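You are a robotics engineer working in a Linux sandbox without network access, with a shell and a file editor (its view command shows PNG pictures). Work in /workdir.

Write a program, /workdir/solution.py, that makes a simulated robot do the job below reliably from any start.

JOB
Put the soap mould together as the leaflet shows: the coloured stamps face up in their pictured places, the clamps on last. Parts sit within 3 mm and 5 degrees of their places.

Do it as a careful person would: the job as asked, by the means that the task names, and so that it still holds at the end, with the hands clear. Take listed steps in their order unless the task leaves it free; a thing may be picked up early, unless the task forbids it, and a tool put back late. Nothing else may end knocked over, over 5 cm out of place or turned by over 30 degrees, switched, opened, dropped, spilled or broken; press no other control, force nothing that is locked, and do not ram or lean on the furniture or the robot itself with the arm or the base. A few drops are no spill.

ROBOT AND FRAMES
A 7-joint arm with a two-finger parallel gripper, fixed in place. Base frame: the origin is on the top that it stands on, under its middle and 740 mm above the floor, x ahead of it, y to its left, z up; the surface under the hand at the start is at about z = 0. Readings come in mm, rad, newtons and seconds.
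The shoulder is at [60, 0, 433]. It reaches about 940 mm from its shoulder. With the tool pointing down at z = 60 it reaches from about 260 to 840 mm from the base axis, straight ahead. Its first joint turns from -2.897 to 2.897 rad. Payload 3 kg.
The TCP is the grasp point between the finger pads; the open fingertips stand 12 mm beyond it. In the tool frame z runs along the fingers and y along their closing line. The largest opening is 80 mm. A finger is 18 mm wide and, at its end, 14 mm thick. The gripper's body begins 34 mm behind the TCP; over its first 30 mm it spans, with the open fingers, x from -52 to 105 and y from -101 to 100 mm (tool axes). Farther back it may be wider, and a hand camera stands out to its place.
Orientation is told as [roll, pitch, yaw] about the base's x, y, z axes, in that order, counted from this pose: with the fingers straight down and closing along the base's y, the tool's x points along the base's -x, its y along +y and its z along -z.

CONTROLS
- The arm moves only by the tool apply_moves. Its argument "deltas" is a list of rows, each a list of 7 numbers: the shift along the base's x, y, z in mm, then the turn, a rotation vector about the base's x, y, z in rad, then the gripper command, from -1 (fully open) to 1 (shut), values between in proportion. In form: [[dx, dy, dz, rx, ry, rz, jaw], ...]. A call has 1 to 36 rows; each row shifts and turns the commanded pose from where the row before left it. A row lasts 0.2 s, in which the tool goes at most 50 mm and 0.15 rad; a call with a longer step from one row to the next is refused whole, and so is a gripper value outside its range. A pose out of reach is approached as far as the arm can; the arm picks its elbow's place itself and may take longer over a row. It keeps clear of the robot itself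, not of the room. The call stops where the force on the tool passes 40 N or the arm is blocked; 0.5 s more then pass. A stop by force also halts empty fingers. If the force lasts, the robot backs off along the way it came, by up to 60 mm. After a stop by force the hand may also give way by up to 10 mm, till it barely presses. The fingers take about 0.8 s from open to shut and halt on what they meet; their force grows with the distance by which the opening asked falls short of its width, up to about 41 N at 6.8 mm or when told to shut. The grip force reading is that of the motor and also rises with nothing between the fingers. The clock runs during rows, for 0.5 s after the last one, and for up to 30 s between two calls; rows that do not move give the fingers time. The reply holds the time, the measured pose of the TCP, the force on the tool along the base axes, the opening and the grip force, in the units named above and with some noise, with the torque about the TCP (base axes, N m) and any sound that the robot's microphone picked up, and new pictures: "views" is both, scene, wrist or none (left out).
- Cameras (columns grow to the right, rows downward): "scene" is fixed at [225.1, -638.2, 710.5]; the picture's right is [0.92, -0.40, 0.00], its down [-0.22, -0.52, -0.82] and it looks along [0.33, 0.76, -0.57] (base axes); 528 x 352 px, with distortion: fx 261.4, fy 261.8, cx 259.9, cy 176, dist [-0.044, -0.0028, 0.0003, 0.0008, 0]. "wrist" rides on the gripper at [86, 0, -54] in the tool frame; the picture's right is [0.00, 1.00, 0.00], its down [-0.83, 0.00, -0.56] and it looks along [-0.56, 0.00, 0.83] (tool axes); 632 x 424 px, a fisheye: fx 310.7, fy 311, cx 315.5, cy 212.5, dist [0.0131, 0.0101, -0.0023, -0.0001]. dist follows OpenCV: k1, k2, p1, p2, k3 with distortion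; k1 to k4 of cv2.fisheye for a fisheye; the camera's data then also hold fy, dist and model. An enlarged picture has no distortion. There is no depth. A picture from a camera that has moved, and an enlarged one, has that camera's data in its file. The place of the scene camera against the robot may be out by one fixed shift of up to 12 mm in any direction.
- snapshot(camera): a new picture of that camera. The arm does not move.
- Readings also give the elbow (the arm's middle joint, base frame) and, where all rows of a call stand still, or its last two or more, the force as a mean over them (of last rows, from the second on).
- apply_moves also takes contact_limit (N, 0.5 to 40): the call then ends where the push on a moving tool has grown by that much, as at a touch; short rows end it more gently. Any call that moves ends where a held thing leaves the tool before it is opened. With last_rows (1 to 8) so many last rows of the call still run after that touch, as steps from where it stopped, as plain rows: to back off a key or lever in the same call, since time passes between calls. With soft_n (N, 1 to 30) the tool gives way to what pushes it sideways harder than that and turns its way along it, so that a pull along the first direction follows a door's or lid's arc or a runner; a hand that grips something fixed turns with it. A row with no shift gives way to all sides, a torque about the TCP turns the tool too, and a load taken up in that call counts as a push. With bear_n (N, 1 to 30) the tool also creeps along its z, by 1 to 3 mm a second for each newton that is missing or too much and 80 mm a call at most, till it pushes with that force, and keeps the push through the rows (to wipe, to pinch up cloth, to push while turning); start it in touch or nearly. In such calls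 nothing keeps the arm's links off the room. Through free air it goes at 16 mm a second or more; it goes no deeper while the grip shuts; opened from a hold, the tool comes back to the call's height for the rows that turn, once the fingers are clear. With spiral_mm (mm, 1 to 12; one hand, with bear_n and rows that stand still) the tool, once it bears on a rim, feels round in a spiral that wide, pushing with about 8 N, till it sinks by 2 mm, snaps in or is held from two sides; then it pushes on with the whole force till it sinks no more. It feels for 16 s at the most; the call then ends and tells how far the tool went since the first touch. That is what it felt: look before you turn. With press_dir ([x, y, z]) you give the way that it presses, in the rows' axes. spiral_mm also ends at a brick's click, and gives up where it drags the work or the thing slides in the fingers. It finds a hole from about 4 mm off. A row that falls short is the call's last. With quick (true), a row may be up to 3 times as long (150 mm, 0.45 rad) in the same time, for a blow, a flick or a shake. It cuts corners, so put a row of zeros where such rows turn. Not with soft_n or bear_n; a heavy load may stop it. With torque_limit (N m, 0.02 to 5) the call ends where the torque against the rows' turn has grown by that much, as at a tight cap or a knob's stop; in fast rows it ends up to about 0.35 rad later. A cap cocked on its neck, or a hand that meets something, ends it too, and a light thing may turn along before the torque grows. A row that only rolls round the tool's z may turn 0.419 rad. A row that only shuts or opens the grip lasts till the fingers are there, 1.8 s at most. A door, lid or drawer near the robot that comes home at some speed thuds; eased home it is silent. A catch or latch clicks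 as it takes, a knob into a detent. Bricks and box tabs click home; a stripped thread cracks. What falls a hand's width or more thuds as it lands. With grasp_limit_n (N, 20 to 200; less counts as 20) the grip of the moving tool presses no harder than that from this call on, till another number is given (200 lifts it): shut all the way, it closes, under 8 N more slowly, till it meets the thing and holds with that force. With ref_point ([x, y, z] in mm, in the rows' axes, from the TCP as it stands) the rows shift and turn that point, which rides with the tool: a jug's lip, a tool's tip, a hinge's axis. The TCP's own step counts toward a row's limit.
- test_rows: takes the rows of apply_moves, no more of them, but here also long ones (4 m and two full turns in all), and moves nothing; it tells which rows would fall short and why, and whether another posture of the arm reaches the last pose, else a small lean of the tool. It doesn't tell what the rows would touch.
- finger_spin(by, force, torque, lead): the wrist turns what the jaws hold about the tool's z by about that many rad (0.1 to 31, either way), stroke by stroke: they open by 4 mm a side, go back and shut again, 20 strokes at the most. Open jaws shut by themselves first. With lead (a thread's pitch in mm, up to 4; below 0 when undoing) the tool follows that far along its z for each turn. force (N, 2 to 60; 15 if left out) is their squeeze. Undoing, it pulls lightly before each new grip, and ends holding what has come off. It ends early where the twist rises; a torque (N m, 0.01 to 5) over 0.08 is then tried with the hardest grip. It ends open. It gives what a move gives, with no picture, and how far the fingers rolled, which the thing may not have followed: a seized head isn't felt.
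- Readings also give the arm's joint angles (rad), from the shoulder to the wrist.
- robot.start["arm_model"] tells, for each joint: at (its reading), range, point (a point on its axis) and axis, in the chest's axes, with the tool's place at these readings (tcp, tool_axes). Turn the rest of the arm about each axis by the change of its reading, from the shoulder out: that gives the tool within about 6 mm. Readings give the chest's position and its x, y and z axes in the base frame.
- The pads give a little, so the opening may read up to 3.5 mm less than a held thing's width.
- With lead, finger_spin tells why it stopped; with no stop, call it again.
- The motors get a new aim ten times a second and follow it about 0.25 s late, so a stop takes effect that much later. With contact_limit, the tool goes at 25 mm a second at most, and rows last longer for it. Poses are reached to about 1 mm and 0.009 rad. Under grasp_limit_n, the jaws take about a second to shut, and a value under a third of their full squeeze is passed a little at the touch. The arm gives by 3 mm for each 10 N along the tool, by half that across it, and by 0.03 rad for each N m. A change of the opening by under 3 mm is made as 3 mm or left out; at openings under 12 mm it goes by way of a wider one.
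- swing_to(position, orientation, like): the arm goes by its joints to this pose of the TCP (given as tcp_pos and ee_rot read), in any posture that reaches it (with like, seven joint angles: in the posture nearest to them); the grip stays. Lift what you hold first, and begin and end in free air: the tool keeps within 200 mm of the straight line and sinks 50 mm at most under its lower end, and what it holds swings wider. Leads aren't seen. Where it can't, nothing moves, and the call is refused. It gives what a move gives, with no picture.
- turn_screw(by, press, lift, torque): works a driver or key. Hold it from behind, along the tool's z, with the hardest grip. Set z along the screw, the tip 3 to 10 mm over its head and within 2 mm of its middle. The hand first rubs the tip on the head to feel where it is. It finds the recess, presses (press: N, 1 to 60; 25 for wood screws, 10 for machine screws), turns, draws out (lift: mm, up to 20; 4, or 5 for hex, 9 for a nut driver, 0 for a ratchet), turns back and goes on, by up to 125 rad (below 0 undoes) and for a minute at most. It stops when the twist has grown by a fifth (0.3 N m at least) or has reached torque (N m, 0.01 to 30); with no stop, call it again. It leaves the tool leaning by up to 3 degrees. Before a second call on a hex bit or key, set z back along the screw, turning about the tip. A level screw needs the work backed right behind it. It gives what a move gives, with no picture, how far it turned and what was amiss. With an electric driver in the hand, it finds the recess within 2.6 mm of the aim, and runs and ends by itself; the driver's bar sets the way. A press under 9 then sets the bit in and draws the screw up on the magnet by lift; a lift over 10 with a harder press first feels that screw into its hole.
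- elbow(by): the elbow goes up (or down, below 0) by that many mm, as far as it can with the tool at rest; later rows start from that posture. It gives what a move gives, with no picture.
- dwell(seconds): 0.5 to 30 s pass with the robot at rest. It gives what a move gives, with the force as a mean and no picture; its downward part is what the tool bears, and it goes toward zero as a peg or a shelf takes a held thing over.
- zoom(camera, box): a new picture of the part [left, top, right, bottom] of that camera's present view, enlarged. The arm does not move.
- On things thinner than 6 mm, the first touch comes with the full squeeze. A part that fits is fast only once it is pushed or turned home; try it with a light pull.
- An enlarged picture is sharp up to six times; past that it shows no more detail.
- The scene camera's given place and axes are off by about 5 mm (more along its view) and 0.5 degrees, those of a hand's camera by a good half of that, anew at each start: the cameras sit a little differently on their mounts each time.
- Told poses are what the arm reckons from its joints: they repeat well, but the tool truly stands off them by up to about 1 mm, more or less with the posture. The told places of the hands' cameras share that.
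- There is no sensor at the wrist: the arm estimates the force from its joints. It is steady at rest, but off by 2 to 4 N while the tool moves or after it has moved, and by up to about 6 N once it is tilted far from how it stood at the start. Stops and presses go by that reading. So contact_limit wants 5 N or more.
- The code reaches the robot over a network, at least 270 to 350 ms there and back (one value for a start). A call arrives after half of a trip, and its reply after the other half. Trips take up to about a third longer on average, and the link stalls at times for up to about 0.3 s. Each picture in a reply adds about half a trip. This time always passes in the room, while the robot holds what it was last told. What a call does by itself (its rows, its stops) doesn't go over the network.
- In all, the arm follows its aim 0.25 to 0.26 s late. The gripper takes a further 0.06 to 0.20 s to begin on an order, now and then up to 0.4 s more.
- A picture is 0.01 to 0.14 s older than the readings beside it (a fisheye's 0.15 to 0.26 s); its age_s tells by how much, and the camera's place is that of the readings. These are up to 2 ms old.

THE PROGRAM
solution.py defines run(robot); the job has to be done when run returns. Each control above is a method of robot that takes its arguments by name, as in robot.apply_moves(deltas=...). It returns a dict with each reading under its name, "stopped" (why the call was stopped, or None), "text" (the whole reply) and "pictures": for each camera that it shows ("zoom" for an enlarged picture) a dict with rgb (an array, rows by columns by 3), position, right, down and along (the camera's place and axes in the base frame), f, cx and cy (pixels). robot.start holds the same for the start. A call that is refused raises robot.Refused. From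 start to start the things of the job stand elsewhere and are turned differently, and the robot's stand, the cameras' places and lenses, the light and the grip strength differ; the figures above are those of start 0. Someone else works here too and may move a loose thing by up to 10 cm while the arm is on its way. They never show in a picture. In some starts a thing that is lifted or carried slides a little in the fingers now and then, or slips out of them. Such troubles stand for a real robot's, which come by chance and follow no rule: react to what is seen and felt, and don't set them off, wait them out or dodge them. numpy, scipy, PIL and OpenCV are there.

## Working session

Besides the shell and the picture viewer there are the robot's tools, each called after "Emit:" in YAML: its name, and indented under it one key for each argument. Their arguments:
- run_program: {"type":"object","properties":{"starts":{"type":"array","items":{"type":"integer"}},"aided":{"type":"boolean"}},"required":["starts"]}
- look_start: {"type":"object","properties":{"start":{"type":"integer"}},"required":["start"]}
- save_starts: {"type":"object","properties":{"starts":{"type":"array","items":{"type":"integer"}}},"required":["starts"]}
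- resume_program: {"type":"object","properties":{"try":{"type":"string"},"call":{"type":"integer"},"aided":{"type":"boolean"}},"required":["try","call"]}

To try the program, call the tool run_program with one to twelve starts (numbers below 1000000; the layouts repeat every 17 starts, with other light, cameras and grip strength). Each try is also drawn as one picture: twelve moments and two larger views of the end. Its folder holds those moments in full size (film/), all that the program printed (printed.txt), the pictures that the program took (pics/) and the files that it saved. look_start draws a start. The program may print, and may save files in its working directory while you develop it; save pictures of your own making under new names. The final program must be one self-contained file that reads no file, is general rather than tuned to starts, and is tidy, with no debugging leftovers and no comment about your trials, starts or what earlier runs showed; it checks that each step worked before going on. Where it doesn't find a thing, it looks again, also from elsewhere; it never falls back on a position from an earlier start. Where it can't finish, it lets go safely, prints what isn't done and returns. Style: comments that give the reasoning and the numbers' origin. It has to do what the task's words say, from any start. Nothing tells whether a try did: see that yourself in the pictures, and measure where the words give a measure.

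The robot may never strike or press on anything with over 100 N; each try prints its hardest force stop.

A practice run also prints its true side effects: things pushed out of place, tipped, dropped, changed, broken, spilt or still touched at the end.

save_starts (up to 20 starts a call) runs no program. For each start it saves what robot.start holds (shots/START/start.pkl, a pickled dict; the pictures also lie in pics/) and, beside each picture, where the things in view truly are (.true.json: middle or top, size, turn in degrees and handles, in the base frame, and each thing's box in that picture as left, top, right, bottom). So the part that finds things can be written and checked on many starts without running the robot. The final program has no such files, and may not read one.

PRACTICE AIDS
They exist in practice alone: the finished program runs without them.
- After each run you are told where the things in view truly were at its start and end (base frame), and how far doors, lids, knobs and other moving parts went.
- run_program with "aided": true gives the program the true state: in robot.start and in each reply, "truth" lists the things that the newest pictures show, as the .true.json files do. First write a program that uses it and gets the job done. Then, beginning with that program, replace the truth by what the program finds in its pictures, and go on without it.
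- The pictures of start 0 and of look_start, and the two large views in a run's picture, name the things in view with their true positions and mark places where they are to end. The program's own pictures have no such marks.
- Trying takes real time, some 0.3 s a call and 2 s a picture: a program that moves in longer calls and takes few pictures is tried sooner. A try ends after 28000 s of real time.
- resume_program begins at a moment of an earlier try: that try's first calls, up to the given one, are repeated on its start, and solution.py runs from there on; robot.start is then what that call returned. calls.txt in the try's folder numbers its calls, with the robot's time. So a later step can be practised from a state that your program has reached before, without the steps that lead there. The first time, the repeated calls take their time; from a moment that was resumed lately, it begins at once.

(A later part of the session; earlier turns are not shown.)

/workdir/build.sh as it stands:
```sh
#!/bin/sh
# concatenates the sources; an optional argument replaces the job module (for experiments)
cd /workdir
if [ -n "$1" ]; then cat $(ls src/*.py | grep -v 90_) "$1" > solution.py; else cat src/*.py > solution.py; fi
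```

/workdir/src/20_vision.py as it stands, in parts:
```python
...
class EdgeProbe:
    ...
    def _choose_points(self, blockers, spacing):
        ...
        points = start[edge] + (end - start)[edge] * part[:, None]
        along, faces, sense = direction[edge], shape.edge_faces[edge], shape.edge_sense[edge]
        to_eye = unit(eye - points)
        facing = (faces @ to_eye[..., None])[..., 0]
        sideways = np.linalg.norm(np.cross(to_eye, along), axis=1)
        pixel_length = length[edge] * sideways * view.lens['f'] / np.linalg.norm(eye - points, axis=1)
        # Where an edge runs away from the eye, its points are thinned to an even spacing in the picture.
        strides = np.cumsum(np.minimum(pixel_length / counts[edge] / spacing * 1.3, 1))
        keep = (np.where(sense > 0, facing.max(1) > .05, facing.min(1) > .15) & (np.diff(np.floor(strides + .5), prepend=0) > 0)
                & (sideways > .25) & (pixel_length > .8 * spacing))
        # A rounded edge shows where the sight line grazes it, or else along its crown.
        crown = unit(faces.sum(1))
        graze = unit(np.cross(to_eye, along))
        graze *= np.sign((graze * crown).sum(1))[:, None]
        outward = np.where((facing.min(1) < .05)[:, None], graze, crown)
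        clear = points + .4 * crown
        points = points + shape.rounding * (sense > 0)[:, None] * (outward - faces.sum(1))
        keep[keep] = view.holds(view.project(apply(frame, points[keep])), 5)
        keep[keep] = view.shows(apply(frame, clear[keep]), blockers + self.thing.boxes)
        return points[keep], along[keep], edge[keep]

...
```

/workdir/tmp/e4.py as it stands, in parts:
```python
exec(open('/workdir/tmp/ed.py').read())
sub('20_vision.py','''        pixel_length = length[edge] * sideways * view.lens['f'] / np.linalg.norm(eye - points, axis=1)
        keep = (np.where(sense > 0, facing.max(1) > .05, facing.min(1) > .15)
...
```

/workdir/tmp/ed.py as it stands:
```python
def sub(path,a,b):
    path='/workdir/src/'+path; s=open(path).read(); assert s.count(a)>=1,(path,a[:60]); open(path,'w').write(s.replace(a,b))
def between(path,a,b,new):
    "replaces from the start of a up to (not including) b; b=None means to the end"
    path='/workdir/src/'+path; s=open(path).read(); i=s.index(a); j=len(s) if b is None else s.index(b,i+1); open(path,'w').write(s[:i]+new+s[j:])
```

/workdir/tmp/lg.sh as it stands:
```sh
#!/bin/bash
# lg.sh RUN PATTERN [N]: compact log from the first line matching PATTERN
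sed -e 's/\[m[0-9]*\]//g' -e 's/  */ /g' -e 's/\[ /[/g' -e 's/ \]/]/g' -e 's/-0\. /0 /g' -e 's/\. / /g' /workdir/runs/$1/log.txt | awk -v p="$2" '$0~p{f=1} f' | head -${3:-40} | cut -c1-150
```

```bash
cd /workdir && sed -n 1,240p src/60_parts.py
```

```text
# ---------------------------------------------------------------- finding, taking and seating parts

# Further tries at a seat, in mm along and across the part, in case the pictures mislead a little.
NUDGES = ((0, 0), (0, 0), (.9, 0), (-.9, 0), (0, .7), (0, -.7), (1.8, 0), (-1.8, 0))
SEATED = .55           # a seated part shows about 0.8 of its edges, an empty seat under 0.4 of them
UPRIGHT = [np.eye(3)]
ON_END = [turn(1, -math.pi / 2), turn(1, math.pi / 2)]


class Assembler(Hand):
    def __init__(self, robot):
        super().__init__(robot)
        self.base = None
        self.steps = leaflet_steps()
        self.places = [place for step in self.steps for place in step]

    # ------------------------------------------------------------ finding

    def survey(self):
        """Looks over the table from two rings of poses, 400 mm up, and learns how the camera sits."""
        arm, room, views = self.arm, self.room, []
        room.things = []
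        self.check(arm.move(shifted(arm.aim, [0, 0, max(0, 400 - arm.aim[2, 3])]), step=40))
        for radius, pitch, bearings in ((360, 38, (85, 50, 17, -17, -50, -85)), (560, 16, (-60, -25, 10, 45, 78))):
            for bearing in bearings:
                tool = tool_pose(from_polar(radius, bearing * DEG, 400), bearing * DEG, pitch * DEG)
                self.travel(tool, arm.model.solve(tool))
                views.append(self.look())
        self.camera.table = table_colour(views)
        room.find_table(views)
        room.scan(views, SHOULDER, 1050, FAMILIES[:2])
        if not room.all('base'):
            self.search('base')
        self.base = base = room.all('base')[0]
        corners = apply(base.pose, base.shape.corners())
        close = [self.look_at(apply(base.pose, .7 * base.shape.corners()), 290, [twist]) for twist in (-90, 0, 90, 180)]
        room.things.remove(base)
        agreed = calibrate(base, close + [sketch.view for sketch in best_sketches(corners, room.sketch(views), 3)], room.things)
        LOG(f'cal {agreed:.2f}', base.pose[:3, 3], TW(np.eye(4), self.camera.offset))
        if agreed < .5:
            raise Trouble('the views of the base disagree')
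        base.score, room.things = 1.0, [base]
        DUMP('survey', self, *views, *close)
        room.scan(views + close, SHOULDER, 1050)
        LOG('  lacks', [colour or kinds[0] for kinds, colour in FAMILIES if room.lacks(kinds, colour)])

    def examine(self, points, height):
        """Looks at the points from two sides, and brings the room up to date round them.  Returns the views."""
        views = []
        for twists, aside in (((0, 180), 0), ((90, -90), 70)):
            with contextlib.suppress(Trouble):
                views.append(self.look_at(points, height, twists, aside))
        if views:
            DUMP('examine', self, *views)
            for thing in self.room.review(views):
                LOG('  gone', thing.name, thing.pose[:3, 3])
                self.forget(thing)
            self.room.scan(views, points.mean(0), 430, focus=90)
        return views

    def search(self, kind, colour=None):
        """Looks for such a thing: where one was lost, at its rest, and then all over the table."""
        room = self.room
        first = self.lost.pop((kind, colour), []) + [rest.pose[:3, 3] for rest in room.all(REST_OF.get(kind))]
        spots = [from_polar(radius, bearing * DEG, 0) for radius, step in ((260, 55), (490, 31), (720, 22))
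                 for bearing in range(-110, 111, step)]
        spots.sort(key=lambda spot: np.linalg.norm(spot - (first or [SHOULDER])[0]))
        for spot in first + [spot for spot in spots if inside(room.outline, spot) > 40]:
            self.examine(np.array([[x, y, 0] for x in (-90, 90) for y in (-90, 90)]) + [*spot[:2], 10], 270)
            if room.loose(kind, colour):
                return
        raise Trouble(f'no {colour or kind} is to be seen')

    def inspect(self, part):
        """Finds the part anew from close by, and returns it as it then appears."""
        room = self.room
        self.forget(part)
        views = self.examine(apply(part.pose, part.shape.corners(12)), 220)
        seen = min(room.loose(part.kind, part.colour), default=None,
                   key=lambda thing: np.linalg.norm(thing.pose[:3, 3] - part.pose[:3, 3]))
        if not seen or np.linalg.norm(seen.pose[:3, 3] - part.pose[:3, 3]) > 40:
            raise Trouble(f'the {part.name} is not where it was')
        if seen.kind == 'stamp':
            # On edge, its motif cannot be read; it is then taken to be turned as before.
            seen.pose = max((seen.pose @ pose(rotation=half) for half in HALF_TURNS),
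                            key=lambda frame: np.trace(frame[:3, :3].T @ part.pose[:3, :3]))
            if abs(seen.pose[2, 2]) > .6:
                close = self.enlarge(views[-1], apply(seen.pose, seen.shape.corners()))
                refine(seen, views + [close], room.without(seen), (2, 1))
                turn_to_motif(seen, close)
        LOG(f'  inspect {seen.score:.2f}', seen.pose[:3, 3], 'up', seen.pose[2, :3], TW(part.pose, seen.pose))
        TRUE(self, seen)
        return seen

    # ------------------------------------------------------------ taking

    def approach(self, part, way, opening):
        """Brings the hand close over the part, and makes sure that it is still there."""
        self.arm.opening = opening
        self.descend(way)
        before = part.pose
        view = self.look()
        DUMP('near', self, view)
        score = refine(part, [view], self.room.without(part), (5, 2.5, 1.2))
        LOG(f'  near {score:.2f}', TW(before, part.pose))
        if score < SURE:
            part.pose = before
            raise Trouble(f'the {part.name} is not under the hand')

    def drag(self, thing, shifts, force):
        """Draws a thing along the table under the shut fingertips, by the first of the shifts that the hand has room for."""
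        arm = self.arm
        shift, ways = next(((shift, ways) for shift in shifts[:5] if (ways := self.planner.touch(thing, shift))), (None, None))
        if not ways:
            raise Trouble(f'the {thing.name} cannot be reached')
        LOG('  drag', shift, ways[0].poses[0][:3, 3], ways[0].poses[0][:3, 2])
        self.approach(thing, ways[0], 0)
        self.check(arm.move(ways[0].poses[0], step=8))
        arm.move(shifted(arm.aim, [0, 0, -10]), step=1.5, contact_limit=TOUCH)
        start = arm.pose[:3, 3]
        LOG('  touched', start, arm.force, arm.reply['stopped'])
        stopped = arm.follow([arm.aim] * 6 + between(arm.aim, shifted(arm.aim, shift), 4), bear_n=force, press_dir=[0, 0, -1])
        LOG('  dragged', arm.pose[:3, 3], arm.force, stopped, arm.reply['text'][-300:])
        arm.aim = arm.pose
        thing.pose = shifted(thing.pose, (arm.pose[:3, 3] - start) * [1, 1, 0])
        self.way = ways[not stopped]
        self.withdraw()

    def make_room(self):
        """Slides the base out if the mould would meet the robot's plate, by less than the 50 mm that count as out of place."""
        def gap(frame):
            return min(SHAPES[place.kind].hull.at(shifted(frame @ place.poses[0], [0, 0, 30])).gap(STAND) for place in self.places)

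        base, home = self.base, self.base.pose
        for _ in range(3):
            if gap(base.pose) > 3:
                return
            with contextlib.suppress(Trouble):
                shifts = [shift for shift in self.planner.slides(base, range(10, 41, 10))
                          if np.linalg.norm(base.pose[:3, 3] + shift - home[:3, 3]) < 42]
                self.drag(base, sorted(shifts, key=lambda shift: -gap(shifted(base.pose, shift))), 20)
            self.find_base()

    def pick(self, plan):
        arm, part, grip = self.arm, plan.part, plan.grip
        self.approach(part, plan.fetch, plan.opening)
        tool = part.pose @ grip.tool
        tool[2, 3] += max(0, .6 - lowest(finger_boxes(arm.opening).at(tool)))
        self.settle_on(shifted(tool, [0, 0, min(grip.bite + 8, arm.aim[2, 3] - tool[2, 3])]))
        stopped = arm.move(tool, step=3, contact_limit=TOUCH + 3)
        if stopped and arm.pose[2, 3] - tool[2, 3] > 2:
            raise Trouble(f'the fingers met something on the way to the {part.name}: {stopped}')
        arm.set_opening(0)
        LOG('  width', arm.width)
        # The pads give, so the opening reads up to 3.5 mm under the part's width.
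        if not -min(3.6, grip.width / 2) < arm.width - grip.width < 1.5:
            arm.set_opening(plan.opening)
            raise Trouble(f'the fingers missed the {part.name}')
        self.held, self.grip, self.held_at = part, grip, arm.pose[:3, 3]
        part.ride(arm)
        self.withdraw()

    # ------------------------------------------------------------ measuring

    def measure_held(self, view, doubt=False):
        """Finds the part in the fingers, where it may have slid or turned between the pads.

        Only its edges count, since its colour is lost in the hand's shadow.
        """
        held, others = self.held, self.room.without(self.held)
        across = abs(held.local[1, :3]) > .7

        def trial(shift, sink, pivot, reach):
            thing = Thing(held.kind, self.arm.pose @ pose((shift, 0, sink), turn(1, pivot * DEG)) @ held.local, held.colour)
            unknown = Unknown(thing, 'local', np.r_[np.where(across, .7, reach * .6), np.where(across, reach / 100, .008)])
            probes = fit([thing], [view], [unknown], others, [r for r in (5, 2, 1) if r <= reach])
            return agreement(thing, probes), thing

        DUMP('held', self, view)
        score, best = trial(0, 0, 0, 2)
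        LOG(f'  held {score:.2f}', TW(held.pose, best.pose))
        if doubt or score < .72:
            # Another hold has to be possible, and to explain the picture clearly better, to be believed.
            for shift, sink, pivot in itertools.product((0, -7, 7, -15, 15), (0, 6), (0, -8, 8, -20, 20)):
                other, thing = trial(shift, sink, pivot, 5)
                if other - .04 > score and lowest(thing.hull) > -3 and thing.boxes.gap(boxes_of(others), 0) > -3:
                    score, best = other - .04, thing
            LOG(f'  held again {score:.2f}', TW(held.pose, best.pose))
        held.pose = best.pose
        TRUE(self, held)
        return score

    def measure_mould(self, view, reaches):
        """Fits the base and all that sits on it to one picture, and returns each one's agreement."""
        base = self.base
        seated = [thing for thing in self.room.things if thing.carrier is base]
        unknowns = [Unknown(base, 'local', [reaches[0] / 2, reaches[0] / 2, .7, .002, .002, reaches[0] / 400])]
        for thing in seated:
            unknowns.append(Unknown(thing, 'local', [.3, .3, .15, .004, .001, .003]))
            unknowns[-1].prior = self.seat_of(thing)
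        probes = fit([base] + seated, [view], unknowns, self.room.without(base, *seated), reaches)
        SAVE(view, probes)
        return {thing: agreement(thing, probes) for thing in [base] + seated}

    def seat_of(self, part):
        """The pose, in the base's frame, of the part's place, turned the way the part is."""
        place = next(place for place in self.places if place.part is part)
        return min(place.poses, key=lambda seat: np.linalg.norm(twist_between(seat, part.local)[3:]))

    def locate_base(self, view):
        """Makes sure that the base is still where it was, else finds it again."""
        before = self.base.pose
        score = self.measure_mould(view, (6, 3, 1.5))[self.base]
        LOG(f'  base {score:.2f}', TW(before, self.base.pose))
        if score < .42:
            self.base.pose = before
            self.find_base()
            raise Trouble('the base is not where it was')

    def find_base(self):
        room, base = self.room, self.base
        views = [self.look_at(apply(base.pose, base.shape.corners()), 380, twists) for twists in ((0, 180), (90, -90))]
        things = room.things
        room.things = [thing for thing in things if thing is not base and thing.carrier is not base]
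        room.scan(views, base.pose[:3, 3], 300, FAMILIES[1:2])
        LOG('  found base', room.all('base') and TW(base.pose, room.all('base')[0].pose))
        base.pose = (room.all('base') + [base])[0].pose
        room.things = things

    def misfit(self, part, seat):
        """How far the part's corners stand above, and beside, where they belong."""
        corners = part.shape.corners()
        off = apply(inverse(self.base.pose) @ part.pose, corners) - apply(seat, corners)
        return off[:, 2].max(), np.linalg.norm(off[:, :2], axis=1).max()

    # ------------------------------------------------------------ putting

    def bring(self, target):
```

```bash
cd /workdir && sed -n 240,470p src/60_parts.py
```

```text
    def bring(self, target):
        """Carries the held part down to just over the target, checking both on the way."""
        part = self.held

        def find_way():
            return self.planner.bring(part, self.grip, target, self.planner.obstacles(part), 1.5 if target.place else 5)

        way = find_way()
        if not way:
            raise Trouble(f'the {part.name} cannot be brought there in this grip')
        self.travel(way.poses[-1], way.joints)
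        view = self.look()
        if self.measure_held(view) < .45 and target.place:
            raise Trouble(f'the {part.name} has shifted in the fingers')
        self.grip = Grip(inverse(part.local), self.grip.width, self.grip.bite)
        if target.place:
            seat = inverse(self.base.pose) @ target.pose
            self.locate_base(view)
            target.pose = self.base.pose @ seat
        way = find_way()
        if not way:
            raise Trouble(f'the {part.name} has slid too far in the fingers')
        self.way = way
        self.check(self.arm.move(*way.poses[:0:-1], step=14))

    def lower(self, tool):
        """Goes down till the part, or a finger, bears on something."""
        self.arm.move(shifted(tool, [0, 0, -3]), step=2.5, contact_limit=TOUCH)
        self.check()

    def let_go(self):
        part = self.held
        part.ride(None)
        self.held, part.free = None, True
        self.arm.set_opening(self.grip.width + 2 * ROOM_TO_LEAVE)
        return part

    def set_down(self, target):
        part = self.held
        self.bring(target)
        self.lower(shifted(target.pose @ inverse(part.local), [0, 0, -10]))
        self.let_go()
        part.pose = shifted(part.pose, [0, 0, -lowest(part.hull)])
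        self.withdraw()

    def seat(self, target):
        """Lowers the held part into its place; where it catches on a rim, it is lifted and measured again."""
        part, place, arm = self.held, target.place, self.arm
        seat = inverse(self.base.pose) @ target.pose
        place.tried = [seat]
        self.bring(target)
        for attempt, (along, across) in enumerate(NUDGES):
            def tool(height):
                return shifted(nudged(self.base.pose @ seat, [along, across, 0, 0, 0, 0]) @ inverse(part.local), [0, 0, height])

            self.settle_on(tool(place.depth + HOVER))
            view = self.look()
            self.measure_held(view, doubt=attempt > 0)
            before = self.base.pose
            score = self.measure_mould(view, (3, 1.5, .9))[self.base]
            LOG(f'  hover {score:.2f}', TW(before, self.base.pose))
            self.settle_on(tool(place.depth + 4))
            self.lower(tool(0))
            short = arm.pose[2, 3] - tool(0)[2, 3]
            view = self.look()
            self.measure_held(view)
            self.measure_mould(view, (3, 1.5, .9))
            above, beside = self.misfit(part, seat)
            LOG(f'  peck {along, across} short {short:.1f} above {above:.1f} beside {beside:.1f}', TW(self.base.pose @ seat, part.pose), arm.reply['stopped'] and 'stop', arm.force)
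            # Once it is well under the last rim, it can only go on to its seat.
            limit = min(place.depth * .6, place.guided + 4)
            if min(above, short + .6) < limit and above < limit + 3 and beside < 3:
                break
            self.check(arm.move(shifted(arm.aim, [0, 0, max(2, tool(place.depth + 3)[2, 3] - arm.aim[2, 3])]), step=8))
        else:
            raise Trouble(f'the {part.name} does not go in')
        self.let_go()
        self.check(arm.move(shifted(arm.aim, [0, 0, self.way.poses[1][2, 3] - arm.aim[2, 3]]), step=9))
        seated = self.confirm(place, self.look(), [seat])
        self.withdraw()
        if not seated:
            raise Trouble(f'the {part.name} does not sit in its place')

    def confirm(self, place, view, seats):
        """Whether the picture shows a part in the place, turned as one of the seats.  If so, it counts as seated."""
        DUMP('confirm', self, view)
        self.measure_mould(view, (4, 2, 1))
        for seat in seats:
            part = Thing(place.kind, self.base.pose @ seat, place.colour)
            # The sigmas are those of a part within its play.
            unknown = Unknown(part, 'local', [.4, .4, .4, .006, .003, .004])
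            others = [thing for thing in self.room.things if thing.carrier or thing.hull.gap(part.hull, 0) > -3]
            score = agreement(part, fit([part], [view], [unknown], others, (2, 1)))
            LOG(f'  confirm {part.name} {score:.2f} above/beside', np.array(self.misfit(part, seat)))
            TRUE(self, part)
            if score > SEATED and max(self.misfit(part, seat)) < 2.5:
                part.ride(self.base)
                place.part, self.room.things = part, others + [part]
                return True
        return False

    def audit(self):
        """Looks into the mould from two sides.  A place whose part neither picture bears out counts as empty again."""
        filled, scores = [place for place in self.places if place.part], []
        for twists in ((0, 180), (90, -90)):
            view = self.look_at(apply(self.base.pose, .75 * self.base.shape.corners() + [0, 0, 20]), 240, twists)
            DUMP('audit', self, view)
            scores.append(self.measure_mould(view, (4, 2, 1)))
        LOG('  audit', *[f'{p.name[:6]} {scores[0][p.part]:.2f}/{scores[1][p.part]:.2f}' for p in filled])

    # ------------------------------------------------------------ one place

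    def targets(self, place):
        return [Target(self.base.pose @ seat, place) for seat in place.poses]

    def advance(self, place, refused):
        """Seats a part in the place, or else moves one to where it can be taken better."""
        planner = self.planner
        if place.tried:
            # The part may have dropped in after all; the search by colour would miss wood on wood.
            seat, place.tried = place.tried, None
            view = self.look_at(apply(self.base.pose @ seat[0], SHAPES[place.kind].corners(30)), 190)
            if self.confirm(place, view, seat):
                return
        if not self.room.loose(place.kind, place.colour):
            self.search(place.kind, place.colour)
        parts = self.room.loose(place.kind, place.colour)
        if len(parts) > 1:
            plans = [planner.plan(part, self.targets(place), refused) for part in parts]
            parts = [parts[np.argmin([plan.cost if plan else np.inf for plan in plans])]]
        part = self.inspect(parts[0])
        plan = planner.plan(part, self.targets(place), refused)
        if not plan or ('divider' not in part.kind and plan.grip.cost > 2 and not place.eased):
            # An awkward grip is only good for bringing the part out to where a better one can be had.
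            spots, frame = [], part.pose
            for spot in planner.free_spots(part, UPRIGHT):
                part.pose = spot.pose
                better = planner.plan(part, self.targets(place), refused)
                if better and (not plan or better.grip.cost < plan.grip.cost - 1):
                    spots.append(spot)
            part.pose = frame
            plan = (planner.plan(part, spots, refused) or plan
                    or planner.plan(part, planner.free_spots(part, ON_END), refused))
        if not plan:
            shifts = sorted(planner.slides(part, (30, 60, 90, 130)),
                            key=lambda shift: planner.grip_cost(part, shifted(part.pose, shift)) + np.linalg.norm(shift) / 40)
            return self.drag(part, shifts, 8)
        LOG(f'  plan {plan.cost:.1f}', 'seat' if plan.target.place else 'table', plan.grip.tool[:3, 3], f'lean {np.degrees(np.arccos(-(part.pose @ plan.grip.tool)[2, 2])):.0f} bite', plan.grip.bite)
        refused.append(plan.grip)
        self.pick(plan)
        if plan.target.place:
            self.seat(plan.target)
        else:
            self.set_down(plan.target)
            refused.clear()
            place.eased = True

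    def put_away(self):
        """Frees the hand: what it holds goes on to a free patch of the table, as nearly as can be the way up it is."""
        self.withdraw()
        part = self.held
        if not part:
            self.arm.set_opening(FULL_OPENING)
            return
        ways = [turn(0, flip) @ way for way in WAYS_UP for flip in (0, math.pi)]
        obstacles = self.planner.obstacles(part)
        for rotation in sorted(ways, key=lambda way: -way[2] @ part.pose[2, :3])[:3]:
            for target in self.room.random.permutation(self.planner.free_spots(part, [rotation])):
                if self.planner.bring(part, self.grip, target, obstacles, 5):
                    return self.set_down(target)
        raise Trouble(f'there is nowhere to put the {part.name}')

    def release(self):
        """Ends with the hand empty and clear of everything."""
        for _ in range(3):
            with self.attempt('freeing the hand'):
                return self.put_away()
        # What cannot be put away is set down where it is.
        arm = self.arm
        if self.held:
            arm.move(shifted(arm.aim, [0, 0, -lowest(self.body().at(arm.pose))]), step=2.5, contact_limit=TOUCH)
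            self.let_go()
        arm.move(shifted(arm.aim, [0, 0, max(0, TRAVEL_Z - arm.aim[2, 3])]), step=9, contact_limit=2 * TOUCH)

    @contextlib.contextmanager
    def attempt(self, what):
        try:
            yield
        except (Trouble, self.robot.Refused) as trouble:
            print(f'{what}: {trouble}')

    def fill(self, place, tries=12):
        refused = []
        for _ in range(tries):
            if not place.part:
                with self.attempt(place.name):
                    self.put_away()
                    self.advance(place, refused)
        return place.part

    def assemble(self):
        """Works through the leaflet.  After each step the whole mould is looked over, and what is amiss is done again."""
        for _ in range(3):
            with self.attempt('survey'):
                self.survey()
                self.make_room()
                break
        else:
            return
        for step in self.steps:
            for _ in range(3):
                due = self.places[:self.places.index(step[-1]) + 1]
                for place in due:
                    place.part or LOG(place.name, f"t={self.arm.reply['t']:.0f}")
                    if not self.fill(place):
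                        return
                with self.attempt('looking the mould over'):
                    self.audit()
                if all(place.part for place in due):
                    break
            else:
                return
```

```bash
cd /workdir && ./build.sh && cat tmp/ev.py tmp/sh.py && grep -c . runs/02[0-4]*/log.txt | head -30; for r in runs/02[0-4]*; do echo $r $(awk '/^  plan/{n++} /slipped out/{printf "%d:%s ", n, $(NF-2)} END{print "of",n}' $r/log.txt); done
```

```text
# ev.py kind.. : chains measure_held over the recorded sequences; V=1 lists gross errors
exec(open('/workdir/tmp/dev.py').read())
LOG=lambda *a:None
if os.environ.get('X'): exec(os.environ['X'])
S=pickle.load(open('/workdir/tmp/set.pkl','rb')); V=int(os.environ.get('V',0)); MAXN=int(os.environ.get('N',8)); EV=int(os.environ.get('EV',1))
for kind in sys.argv[1:]:
    kind=kind.replace('_',' '); E=[]; t0=time.time(); first=[]; pick=[]
    for seq in [s for s in S if s[0][1]==kind][::EV]:
        local=None
        for n,(p,k,c,tilt,d0) in enumerate(seq[:MAXN]):
            a,vs=restore(p)
            if local is None: pick.append(np.r_[(c-a.held.pose[:3,3])@a.held.pose[:3,:3]]); taken=a.held.local
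            else: a.held.local=local
            a.taken=taken
            s=a.measure_held(vs[0]); local=a.held.local; T=a.held.pose
            e=np.r_[(c-T[:3,3])@T[:3,:3],tilt-np.degrees(np.arccos(min(1,abs(T[2,2])))),s]; E.append(e)
            if n==0: first.append(e)
            if V and (V>1 or abs(e[[0,1]]).max()>2 or abs(e[2:4]).max()>3): print('  ',p[14:-4],n,e,'tilt',tilt)
    E=np.array(E); g=(abs(E[:,:2]).max(1)>2)|(abs(E[:,2:4]).max(1)>3); pick=np.array(pick); q=abs(pick).max(1)<2.5
    print(f'{kind}: n {len(E)} gross {g.sum()} mean {E[~g].mean(0)} sd {E[~g].std(0)} | pick ok {q.sum()}/{len(q)} sd {np.sqrt((pick[q]**2).mean(0))} {time.time()-t0:.0f}s',flush=True)
# sh.py RUN d.. : held part, crop of the middle strip; left raw, right with the fit (green agreed / red not)
exec(open('/workdir/tmp/dev.py').read())
ims=[]; k=2.2
for d in sys.argv[2:]:
    a,vs=restore(f'runs/{sys.argv[1]}/d{d}'); v=vs[0]; a.taken=a.held.local
    if os.environ.get('FIT','1')=='1': a.measure_held(v)
    pr=fit([a.held],[v],[Unknown(a.held,'local',np.zeros(6))],a.room.without(a.held),(2,))
    for p in ([],pr): ims.append(draw(v,p,k)[:,int(270*k):int(370*k)])
savemont(ims,len(ims))
runs/020_start51/log.txt:116
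runs/020_start53/log.txt:204
runs/020_start57/log.txt:32
runs/020_start60/log.txt:108
runs/021_start68/log.txt:53
runs/021_start70/log.txt:496
runs/021_start74/log.txt:238
runs/021_start77/log.txt:168
runs/022_start85/log.txt:107
runs/022_start87/log.txt:191
runs/022_start91/log.txt:244
runs/022_start94/log.txt:90
runs/023_start102/log.txt:340
runs/023_start104/log.txt:298
runs/023_start108/log.txt:430
runs/023_start111/log.txt:242
runs/024_start105/log.txt:499
runs/024_start106/log.txt:92
runs/024_start109/log.txt:485
runs/024_start113/log.txt:474
runs/020_start51 4:stamp of 4
runs/020_start53 1:stamp 7:stamp 11:side of 12
runs/020_start57 of 2
runs/020_start60 8:stamp of 8
runs/021_start68 of 2
runs/021_start70 of 15
runs/021_start74 of 16
runs/021_start77 of 10
runs/022_start85 of 8
runs/022_start87 of 11
runs/022_start91 of 18
runs/022_start94 1:stamp of 13
runs/023_start102 1:stamp 9:stamp 10:stamp of 23
runs/023_start104 5:stamp 11:side of 19
runs/023_start108 of 21
runs/023_start111 of 14
runs/024_start105 10:stamp of 21
runs/024_start106 of 4
runs/024_start109 of 15
runs/024_start113 of 20
```

```bash
cd /workdir && (V=0 python tmp/ev.py long_divider short_divider 2>&1 | cut -c1-200) ; python - <<'E'
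exec(open('/workdir/tmp/ed.py').read())
sub('20_vision.py',"""        keep = (np.where(sense > 0, facing.max(1) > .05, facing.min(1) > .15) & (np.diff(np.floor(strides + .5), prepend=0) > 0)
                & (sideways > .25) & (pixel_length > .8 * spacing))
""","""        # Of a face that is seen at a glancing angle only the outline counts: its inner edge is faint and close to that.
        outline = (sense > 0) & (facing.min(1) <= 0) & (facing.max(1) > 0)
        keep = ((outline | (facing.min(1) > .12)) & (np.diff(np.floor(strides + .5), prepend=0) > 0)
                & (sideways > .1) & (pixel_length > .8 * spacing))
""")
sub('20_vision.py',"np.where((facing.min(1) < .05)[:, None], graze, crown)","np.where(outline[:, None], graze, crown)")
E
./build.sh; V=1 python tmp/ev.py long_divider short_divider 2>&1 | cut -c1-200
```

```text
long divider: n 50 gross 25 mean [-0.17  0.16 -0.36  0.08  0.81] sd [0.81 0.43 0.89 1.11 0.06] | pick ok 7/10 sd [0.64 0.57 0.8 ] 12s
short divider: n 18 gross 0 mean [-0.03 -0.05  0.18 -0.29  0.88] sd [0.69 0.61 0.67 0.25 0.03] | pick ok 6/6 sd [0.52 0.25 0.7 ] 0s
   024_start105/d125 2 [ 1.1   0.45 -1.97 -3.75  0.72] tilt 16.0
   024_start109/d113 6 [ 0.56  0.14 -0.3   5.5   0.8 ] tilt 16.0
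   024_start113/d89 2 [ 4.13 -0.03 -4.22  0.24  0.8 ] tilt 16.0
   024_start113/d90 3 [ 2.9  -0.23 -3.46  0.57  0.77] tilt 10.0
   024_start113/d91 4 [ 4.78 -0.67 -1.99  5.29  0.86] tilt 17.0
   024_start113/d92 5 [ 5.55 -0.71 -1.24  5.9   0.89] tilt 15.0
   024_start113/d93 6 [ 6.47 -1.33  4.09 13.03  0.78] tilt 17.0
   024_start113/d94 7 [ 5.34 -0.1   5.17 13.22  0.78] tilt 16.0
   024_start113/d108 0 [-2.08  0.45 -1.63 -3.78  0.68] tilt 0.0
   024_start113/d109 1 [-0.34  0.49 -4.13 -0.85  0.76] tilt 3.0
   024_start113/d110 2 [-4.18 -0.03 -0.44  8.96  0.72] tilt 16.0
   024_start113/d111 3 [-4.68  1.02 -0.83  9.09  0.79] tilt 12.0
   024_start113/d112 4 [-2.55 -0.28 -1.89  2.86  0.81] tilt 17.0
   024_start113/d113 5 [-2.75  0.32 -0.76  2.99  0.83] tilt 15.0
   024_start113/d114 6 [-3.91  0.5  -1.56  3.33  0.81] tilt 16.0
   024_start113/d115 7 [-4.42  0.62 -1.44  5.22  0.89] tilt 16.0
   024_start113/d133 4 [ 1.18 -0.07 -2.75 -3.12  0.74] tilt 17.0
   024_start113/d134 5 [ 1.41 -0.04 -3.07 -3.88  0.77] tilt 0.0
long divider: n 50 gross 18 mean [ 0.03  0.1  -0.41 -0.13  0.79] sd [0.59 0.44 0.67 0.97 0.06] | pick ok 7/10 sd [0.64 0.57 0.8 ] 11s
short divider: n 18 gross 0 mean [-0.03 -0.06  0.2  -0.31  0.89] sd [0.7  0.6  0.69 0.25 0.03] | pick ok 6/6 sd [0.52 0.25 0.7 ] 0s
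```

```bash
cd /workdir && V=2 N=3 python tmp/ev.py long_divider 2>&1 | cut -c1-200; for r in 105 109 113; do echo == $r; tmp/lg.sh 024_start$r "^long divider" 24 | grep -v "true-est\|gone"; done
```

```text
   023_start102/d85 0 [-0.16 -0.18  0.1  -0.13  0.88] tilt 0.0
   023_start102/d86 1 [ 0.47 -0.26  0.26 -0.56  0.87] tilt 0.0
   023_start102/d87 2 [ 0.82 -0.71  0.09 -1.23  0.85] tilt 0.0
   023_start104/d74 0 [ 0.35  0.52  0.24 -0.08  0.8 ] tilt 0.0
   023_start104/d75 1 [ 0.64  0.7  -0.69 -0.65  0.86] tilt 1.0
   023_start104/d76 2 [0.67 0.22 0.06 0.43 0.86] tilt 1.0
   023_start108/d106 0 [-0.1  -0.6  -0.45 -0.16  0.84] tilt 0.0
   023_start108/d107 1 [-1.25 -0.3  -0.6  -0.2   0.82] tilt 1.0
   023_start108/d108 2 [-1.2  -0.39 -0.29 -0.74  0.86] tilt 0.0
   024_start105/d123 0 [-0.26  0.14  0.07 -0.51  0.69] tilt 3.0
   024_start105/d124 1 [ 0.24  0.13 -0.41 -0.3   0.73] tilt 8.0
   024_start105/d125 2 [ 1.1   0.45 -1.97 -3.75  0.72] tilt 16.0
   024_start109/d107 0 [-0.05  0.68 -0.77  0.58  0.77] tilt 1.0
   024_start109/d108 1 [ 0.33  0.26 -0.03 -0.01  0.85] tilt 1.0
   024_start109/d109 2 [-0.21  0.15 -0.81  0.28  0.81] tilt 2.0
   024_start113/d87 0 [ 0.95 -0.49 -1.01 -0.49  0.74] tilt 0.0
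   024_start113/d88 1 [ 0.39 -0.72 -0.27 -0.36  0.77] tilt 3.0
   024_start113/d89 2 [ 4.13 -0.03 -4.22  0.24  0.8 ] tilt 16.0
   024_start113/d108 0 [-2.08  0.45 -1.63 -3.78  0.68] tilt 0.0
   024_start113/d109 1 [-0.34  0.49 -4.13 -0.85  0.76] tilt 3.0
   024_start113/d110 2 [-4.18 -0.03 -0.44  8.96  0.72] tilt 16.0
   024_start113/d129 0 [-0.2   0.29 -1.27 -0.12  0.73] tilt 0.0
   024_start113/d130 1 [ 0.35  0.29 -0.45  0.35  0.7 ] tilt 1.0
   024_start113/d131 2 [-0.21  0.26 -0.44 -0.14  0.73] tilt 0.0
   024_start113/d151 0 [-1.63  0.3  -0.16  2.13  0.75] tilt 90.0
   024_start113/d194 0 [ 0.07 -0.39 -0.    0.19  0.68] tilt 90.0
long divider: n 26 gross 5 mean [ 0.   -0.   -0.33 -0.08  0.79] sd [0.66 0.43 0.41 0.65 0.07] | pick ok 7/10 sd [0.64 0.57 0.8 ] 7s
== 105
long divider t=1245
[d121] inspect 0.62 [296.1 566.8 30.1] up [0 0 1.] [-0.1 -0.3 -0.6 0 0 -0.1]
 plan 1.1 seat [10 0 15.] lean 0 bite 20
[d122] near 0.61 [2.3 -0.5 0.7 0.1 0 0.1]
 width 3.5
[d123] held 0.60 [-0.9 -0.2 -2.5 0.2 -3 0.1]
 held again 0.72 [13.2 -0.3 -9.2 0.7 -12.2 0.5]
 base 0.74 [0.3 -0.4 0 0 -0.2 -0.]
[d124] held 0.68 [0.4 0 0.2 0.1 0.4 0.1]
 held again 0.71 [-11.7 0.3 4.8 0 5.8 -0.3]
 hover 0.59 [-0.3 -0.1 0.2 0.1 0 -0.1]
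[d125] held 0.67 [-2.7 -0.4 -0.2 -0.3 3.6 0.4]
 held again 0.73 [-7.5 0.1 6.5 -0.5 14 -0.4]
 peck (0, 0) short 19.4 above 47.8 beside 16.2 [-7.8 0.1 25.9 -0.2 14.3 -0.8] stop [-0.1 -0.3 2.6]
[d126] held 0.68 [1.1 -0.1 0.3 0.1 -0.7 0.1]
 held again 0.73 [3.5 -0.1 1.4 0.1 -0.1 0.2]
 hover 0.65 [-0.4 0 0.1 0 0 -0.]
[d127] held 0.74 [-0.3 0 -0.4 0.1 1.5 0.]
== 109
long divider t=841
[d102]!! long divider: the long divider is not where it was
[d103][d104][d105] inspect 0.54 [678 238.1 29.5] up [0 0 1.] [0 0.4 0.5 -0.3 0.3 -180.]
 plan 1.0 seat [1 0 16.4] lean 10 bite 20
[d106] near 0.64 [0.1 -0.9 0.5 0 0 -0.]
 width 3.2
[d107] held 0.80 [1.4 -1.1 0.5 -0.1 -0.7 -0.3]
 base 0.57 [-0.5 -0.6 0.2 0.1 -0.1 -0.]
[d108] held 0.84 [-1 -0.2 -0.2 -0.1 -0.2 -0.1]
 hover 0.49 [0.2 -0.2 0.4 -0.1 -0.1 0.1]
[d109] held 0.81 [1.7 0 0.8 -0.1 0.4 0.]
 peck (0, 0) short 42.9 above 44.3 beside 1.3 [1.1 0.4 43.8 0.1 0.4 -0.] stop [-1.5 0.3 -0.4]
[d110] held 0.81 [0.3 0.1 -0.1 0 0.5 0.1]
 held again 0.82 [1.5 0.1 0.2 0 0.6 0.1]
 hover 0.51 [-0.1 -0.2 0 0 0 0.]
 STOP stopped in row 14: the force on the tool passed its limit at 40 N (the readings are from a [418.4 79.7 86.4]
[d111] held 0.66 [-2 0.4 -1.5 0.2 2.9 -0.6]
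 held again 0.75 [-7.4 0.1 0.2 -0.5 14.1 0.3]
== 113
long divider t=767
[d85] inspect 0.69 [397.8 536.7 30.4] up [0 0 1.] [-0.1 -0.2 0.3 0.2 -0.5 -179.9]
 plan 1.2 seat [-10 0 15.] lean 0 bite 20
[d86] near 0.49 [-2.8 0.6 0 0.1 0 -0.]
 width 3.5
[d87] held 0.71 [-1.2 -0.4 1 -0.3 2 0.8]
 held again 0.78 [0 -0.4 1 -0.2 3.1 0.7]
 base 0.77 [0.1 0.4 0 0 -0.1 0.1]
[d88] held 0.83 [0.1 0.5 0.5 -0.3 -0.2 -0.1]
 hover 0.69 [0 -0.6 0.2 0.1 0 -0.1]
[d89] held 0.70 [0.9 -0.1 -0.8 -0.1 -2.4 0.7]
 held again 0.75 [1 -0.2 0.8 -0.1 -5.7 0.4]
 peck (0, 0) short 21.5 above 32.3 beside 4.7 [1.6 0 22.8 -0.1 -6.3 0.6] stop [0.2 -0.4 2.6]
[d90] held 0.86 [0.1 0.2 0.2 0 0.1 0.]
 held again 0.86 [0.1 0.2 0.2 0 0.1 0.]
 hover 0.59 [-0.3 0 0.5 -0.1 0 0.1]
[d91] held 0.78 [1.2 0.2 -0.6 -0.2 -1.3 0.4]
 peck (0, 0) short 21.2 above 22.3 beside 1.6 [0.8 -0.2 20.5 -0.3 -1.2 0.4] stop [-0.6 -0.6 1.2]
```

```bash
cd /workdir
cat tmp/job.py; grep -n "def restore" -A22 tmp/dev.py; sed -n '1,3p' runs/024_start109/calls.txt | cut -c1-200; grep -n "snapshot" runs/024_start109/calls.txt | tail -95 | head -3 | cut -c1-100
```

```text
def run(robot):
    import pickle
    st=pickle.load(open('/workdir/runs/024_start109/d107.pkl','rb'))['start']
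    robot.start={**st,**robot.start}
    a=Arm(robot); a.opening=0
    P=lambda *x:_print(*x)
    P(a.joints,a.pose[:3,3])
    def sw(T,like,tag):
        ang=Rotation.from_matrix(T[:3,:3]@TOOL_DOWN).as_euler('xyz')
        try:
            r=robot.swing_to(position=T[:3,3].tolist(),orientation=ang.tolist(),**({} if like is None else dict(like=list(map(float,like)))))
            a._note(r); a.aim=T; P(tag,'ok',a.joints,a.pose[:3,3]); return True
        except robot.Refused as e: P(tag,'REFUSED',None if like is None else np.array(like),str(e)[:250]); return False
    T=a.pose.copy()
    up=shifted(T,[0,0,80])
    for tag,X in (('same',T),('up',up)):
        if sw(X,a.model.solve(X),tag): return
    a.move(up); P('moved',a.joints)
    if sw(up,a.model.solve(up),'same2'): return
    j=a.joints.copy(); g=a.model.solve(up)
    for f in (.25,.5,.75,1):
        q=j+f*(g-j); sw(a.model.forward(q)[0],q,f'part{f}')
93:def restore(path):
94-    import types
95-    s=pickle.load(open(path if path.endswith('.pkl') else path+'.pkl','rb')); a=Assembler.__new__(Assembler)
96-    a.camera=Camera(); a.camera.offset=s['offset']; a.camera.table=s['table']; a.room=Room(); a.room.outline=s['outline']; a.room.walls=Boxes(**s['walls'])
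97-    a.arm=types.SimpleNamespace(pose=s['pose'],aim=s['pose'],width=s['width'],joints=s['joints'],model=Kinematics(s['start']))
98-    a.planner=Planner(a.arm.model,a.room,s['mount']); a.places=[p for st in leaflet_steps() for p in st]; a.held=None; a.way=None; a.lost={}; a.tag=s['tag']
99-    T=a.room.things=[Thing(k,p,c) for k,c,p,_ in s['things']]; a.base=(a.room.all('base') or [None])[0]
100-    for t,(_,_,_,c) in zip(T,s['things']):
101-        if c: t.ride(a.base if c=='base' else a.arm)
102-        if c=='arm': a.held=t
103-    for p,i in zip(a.places,s['places']): p.part=T[i] if i>=0 else None
104-    a.grip=None
105-    if s['grip']: a.grip=Grip.__new__(Grip); vars(a.grip).update(s['grip'])
106-    return a,[View({**l,'rgb':cv2.imdecode(l['rgb'],1)},a.camera,Boxes(**b)) for l,b in s['views']]
107-SAVE=DUMP=TRUE=lambda *a,**k:None
1 1.6 s apply_moves
2 6.5 s swing_to
3 6.8 s snapshot
210:210 406.8 s snapshot
212:212 410.0 s snapshot
216:216 418.7 s snapshot
```

```bash
cd /workdir && tmp/lg.sh 024_start105 "cal" 16; grep -n "base 0\.[0-4]" runs/024_start105/log.txt | cut -c1-80 | head; ls runs/024_start109/pics | tail -3; cat runs/024_start109/pics/$(ls runs/024_start109/pics | grep -v true | grep json | tail -1) | cut -c1-300 | head -5
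```

```text
cal 0.56 [234.6 249.7 12.] [-1.6 0 6.4 -0.4 -0.3 -0.1]
[d4] lacks []
 drag [40 0 0.] [234.6 249.7 30.] [0 0 -1.]
[d5] near 0.66 [-0.8 0.1 -0.3 0.1 -0.1 -0.1]
 STOP stopped in row 4: the force on the tool passed its limit at 109 N (the readings are from a [234.7 250 36.6]
 found base [0.4 5.4 0.8 -0.1 0.4 0.2]
 drag [30 0 0.] [240.1 250 30.5] [0 0 -1.]
[d6] near 0.63 [-0.4 -5.6 -0.7 0.1 -0.4 -0.3]
 STOP stopped in row 4: the force on the tool passed its limit at 50 N (the readings are from af [240.5 250 36.5]
 found base [0.4 -0.4 1 0.5 0.1 0.]
 drag [40 0 0.] [234.1 250 30.8] [0 0 -1.]
[d7] near 0.65 [-0.5 0.5 -1.1 -0.6 -0.1 0.1]
 STOP stopped in row 4: the force on the tool passed its limit at 63 N (the readings are from af [234.4 250.6 36.4]
 found base [0.6 5.8 1 -0.1 0.4 0.4]
pink stamp t=200
[d8] inspect 0.82 [257.1 -183.5 4.8] up [0 0 1.] [1.1 0.3 -0.4 0 -0.1 0.4]
33:[m1]  base 0.38 [-0.4  1.  -0.8 -0.  -0.2 -0.6]
47:[m3]  base 0.35 [ 0.2 -0.1  0.1  0.   0.1 -0.1]
61:[m5]  base 0.36 [ 0.7 -0.4  1.2 -0.  -0.1  0.4]
76:[m7]  base 0.37 [-0.1 -0.5 -0.4  0.   0.1  0. ]
574_wrist.png
577_wrist.json
577_wrist.png
{"position": [357.0, 20.0, 145.7], "right": [-0.7105, 0.7036, -0.0146], "down": [0.5899, 0.6067, 0.5328], "along": [0.3837, 0.37, -0.8461], "f": 310.7, "cx": 315.5, "cy": 212.5, "fy": 311.0, "dist": [0.0131, 0.0101, -0.0023, -0.0001], "model": "fisheye", "age_s": 0.191}
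```

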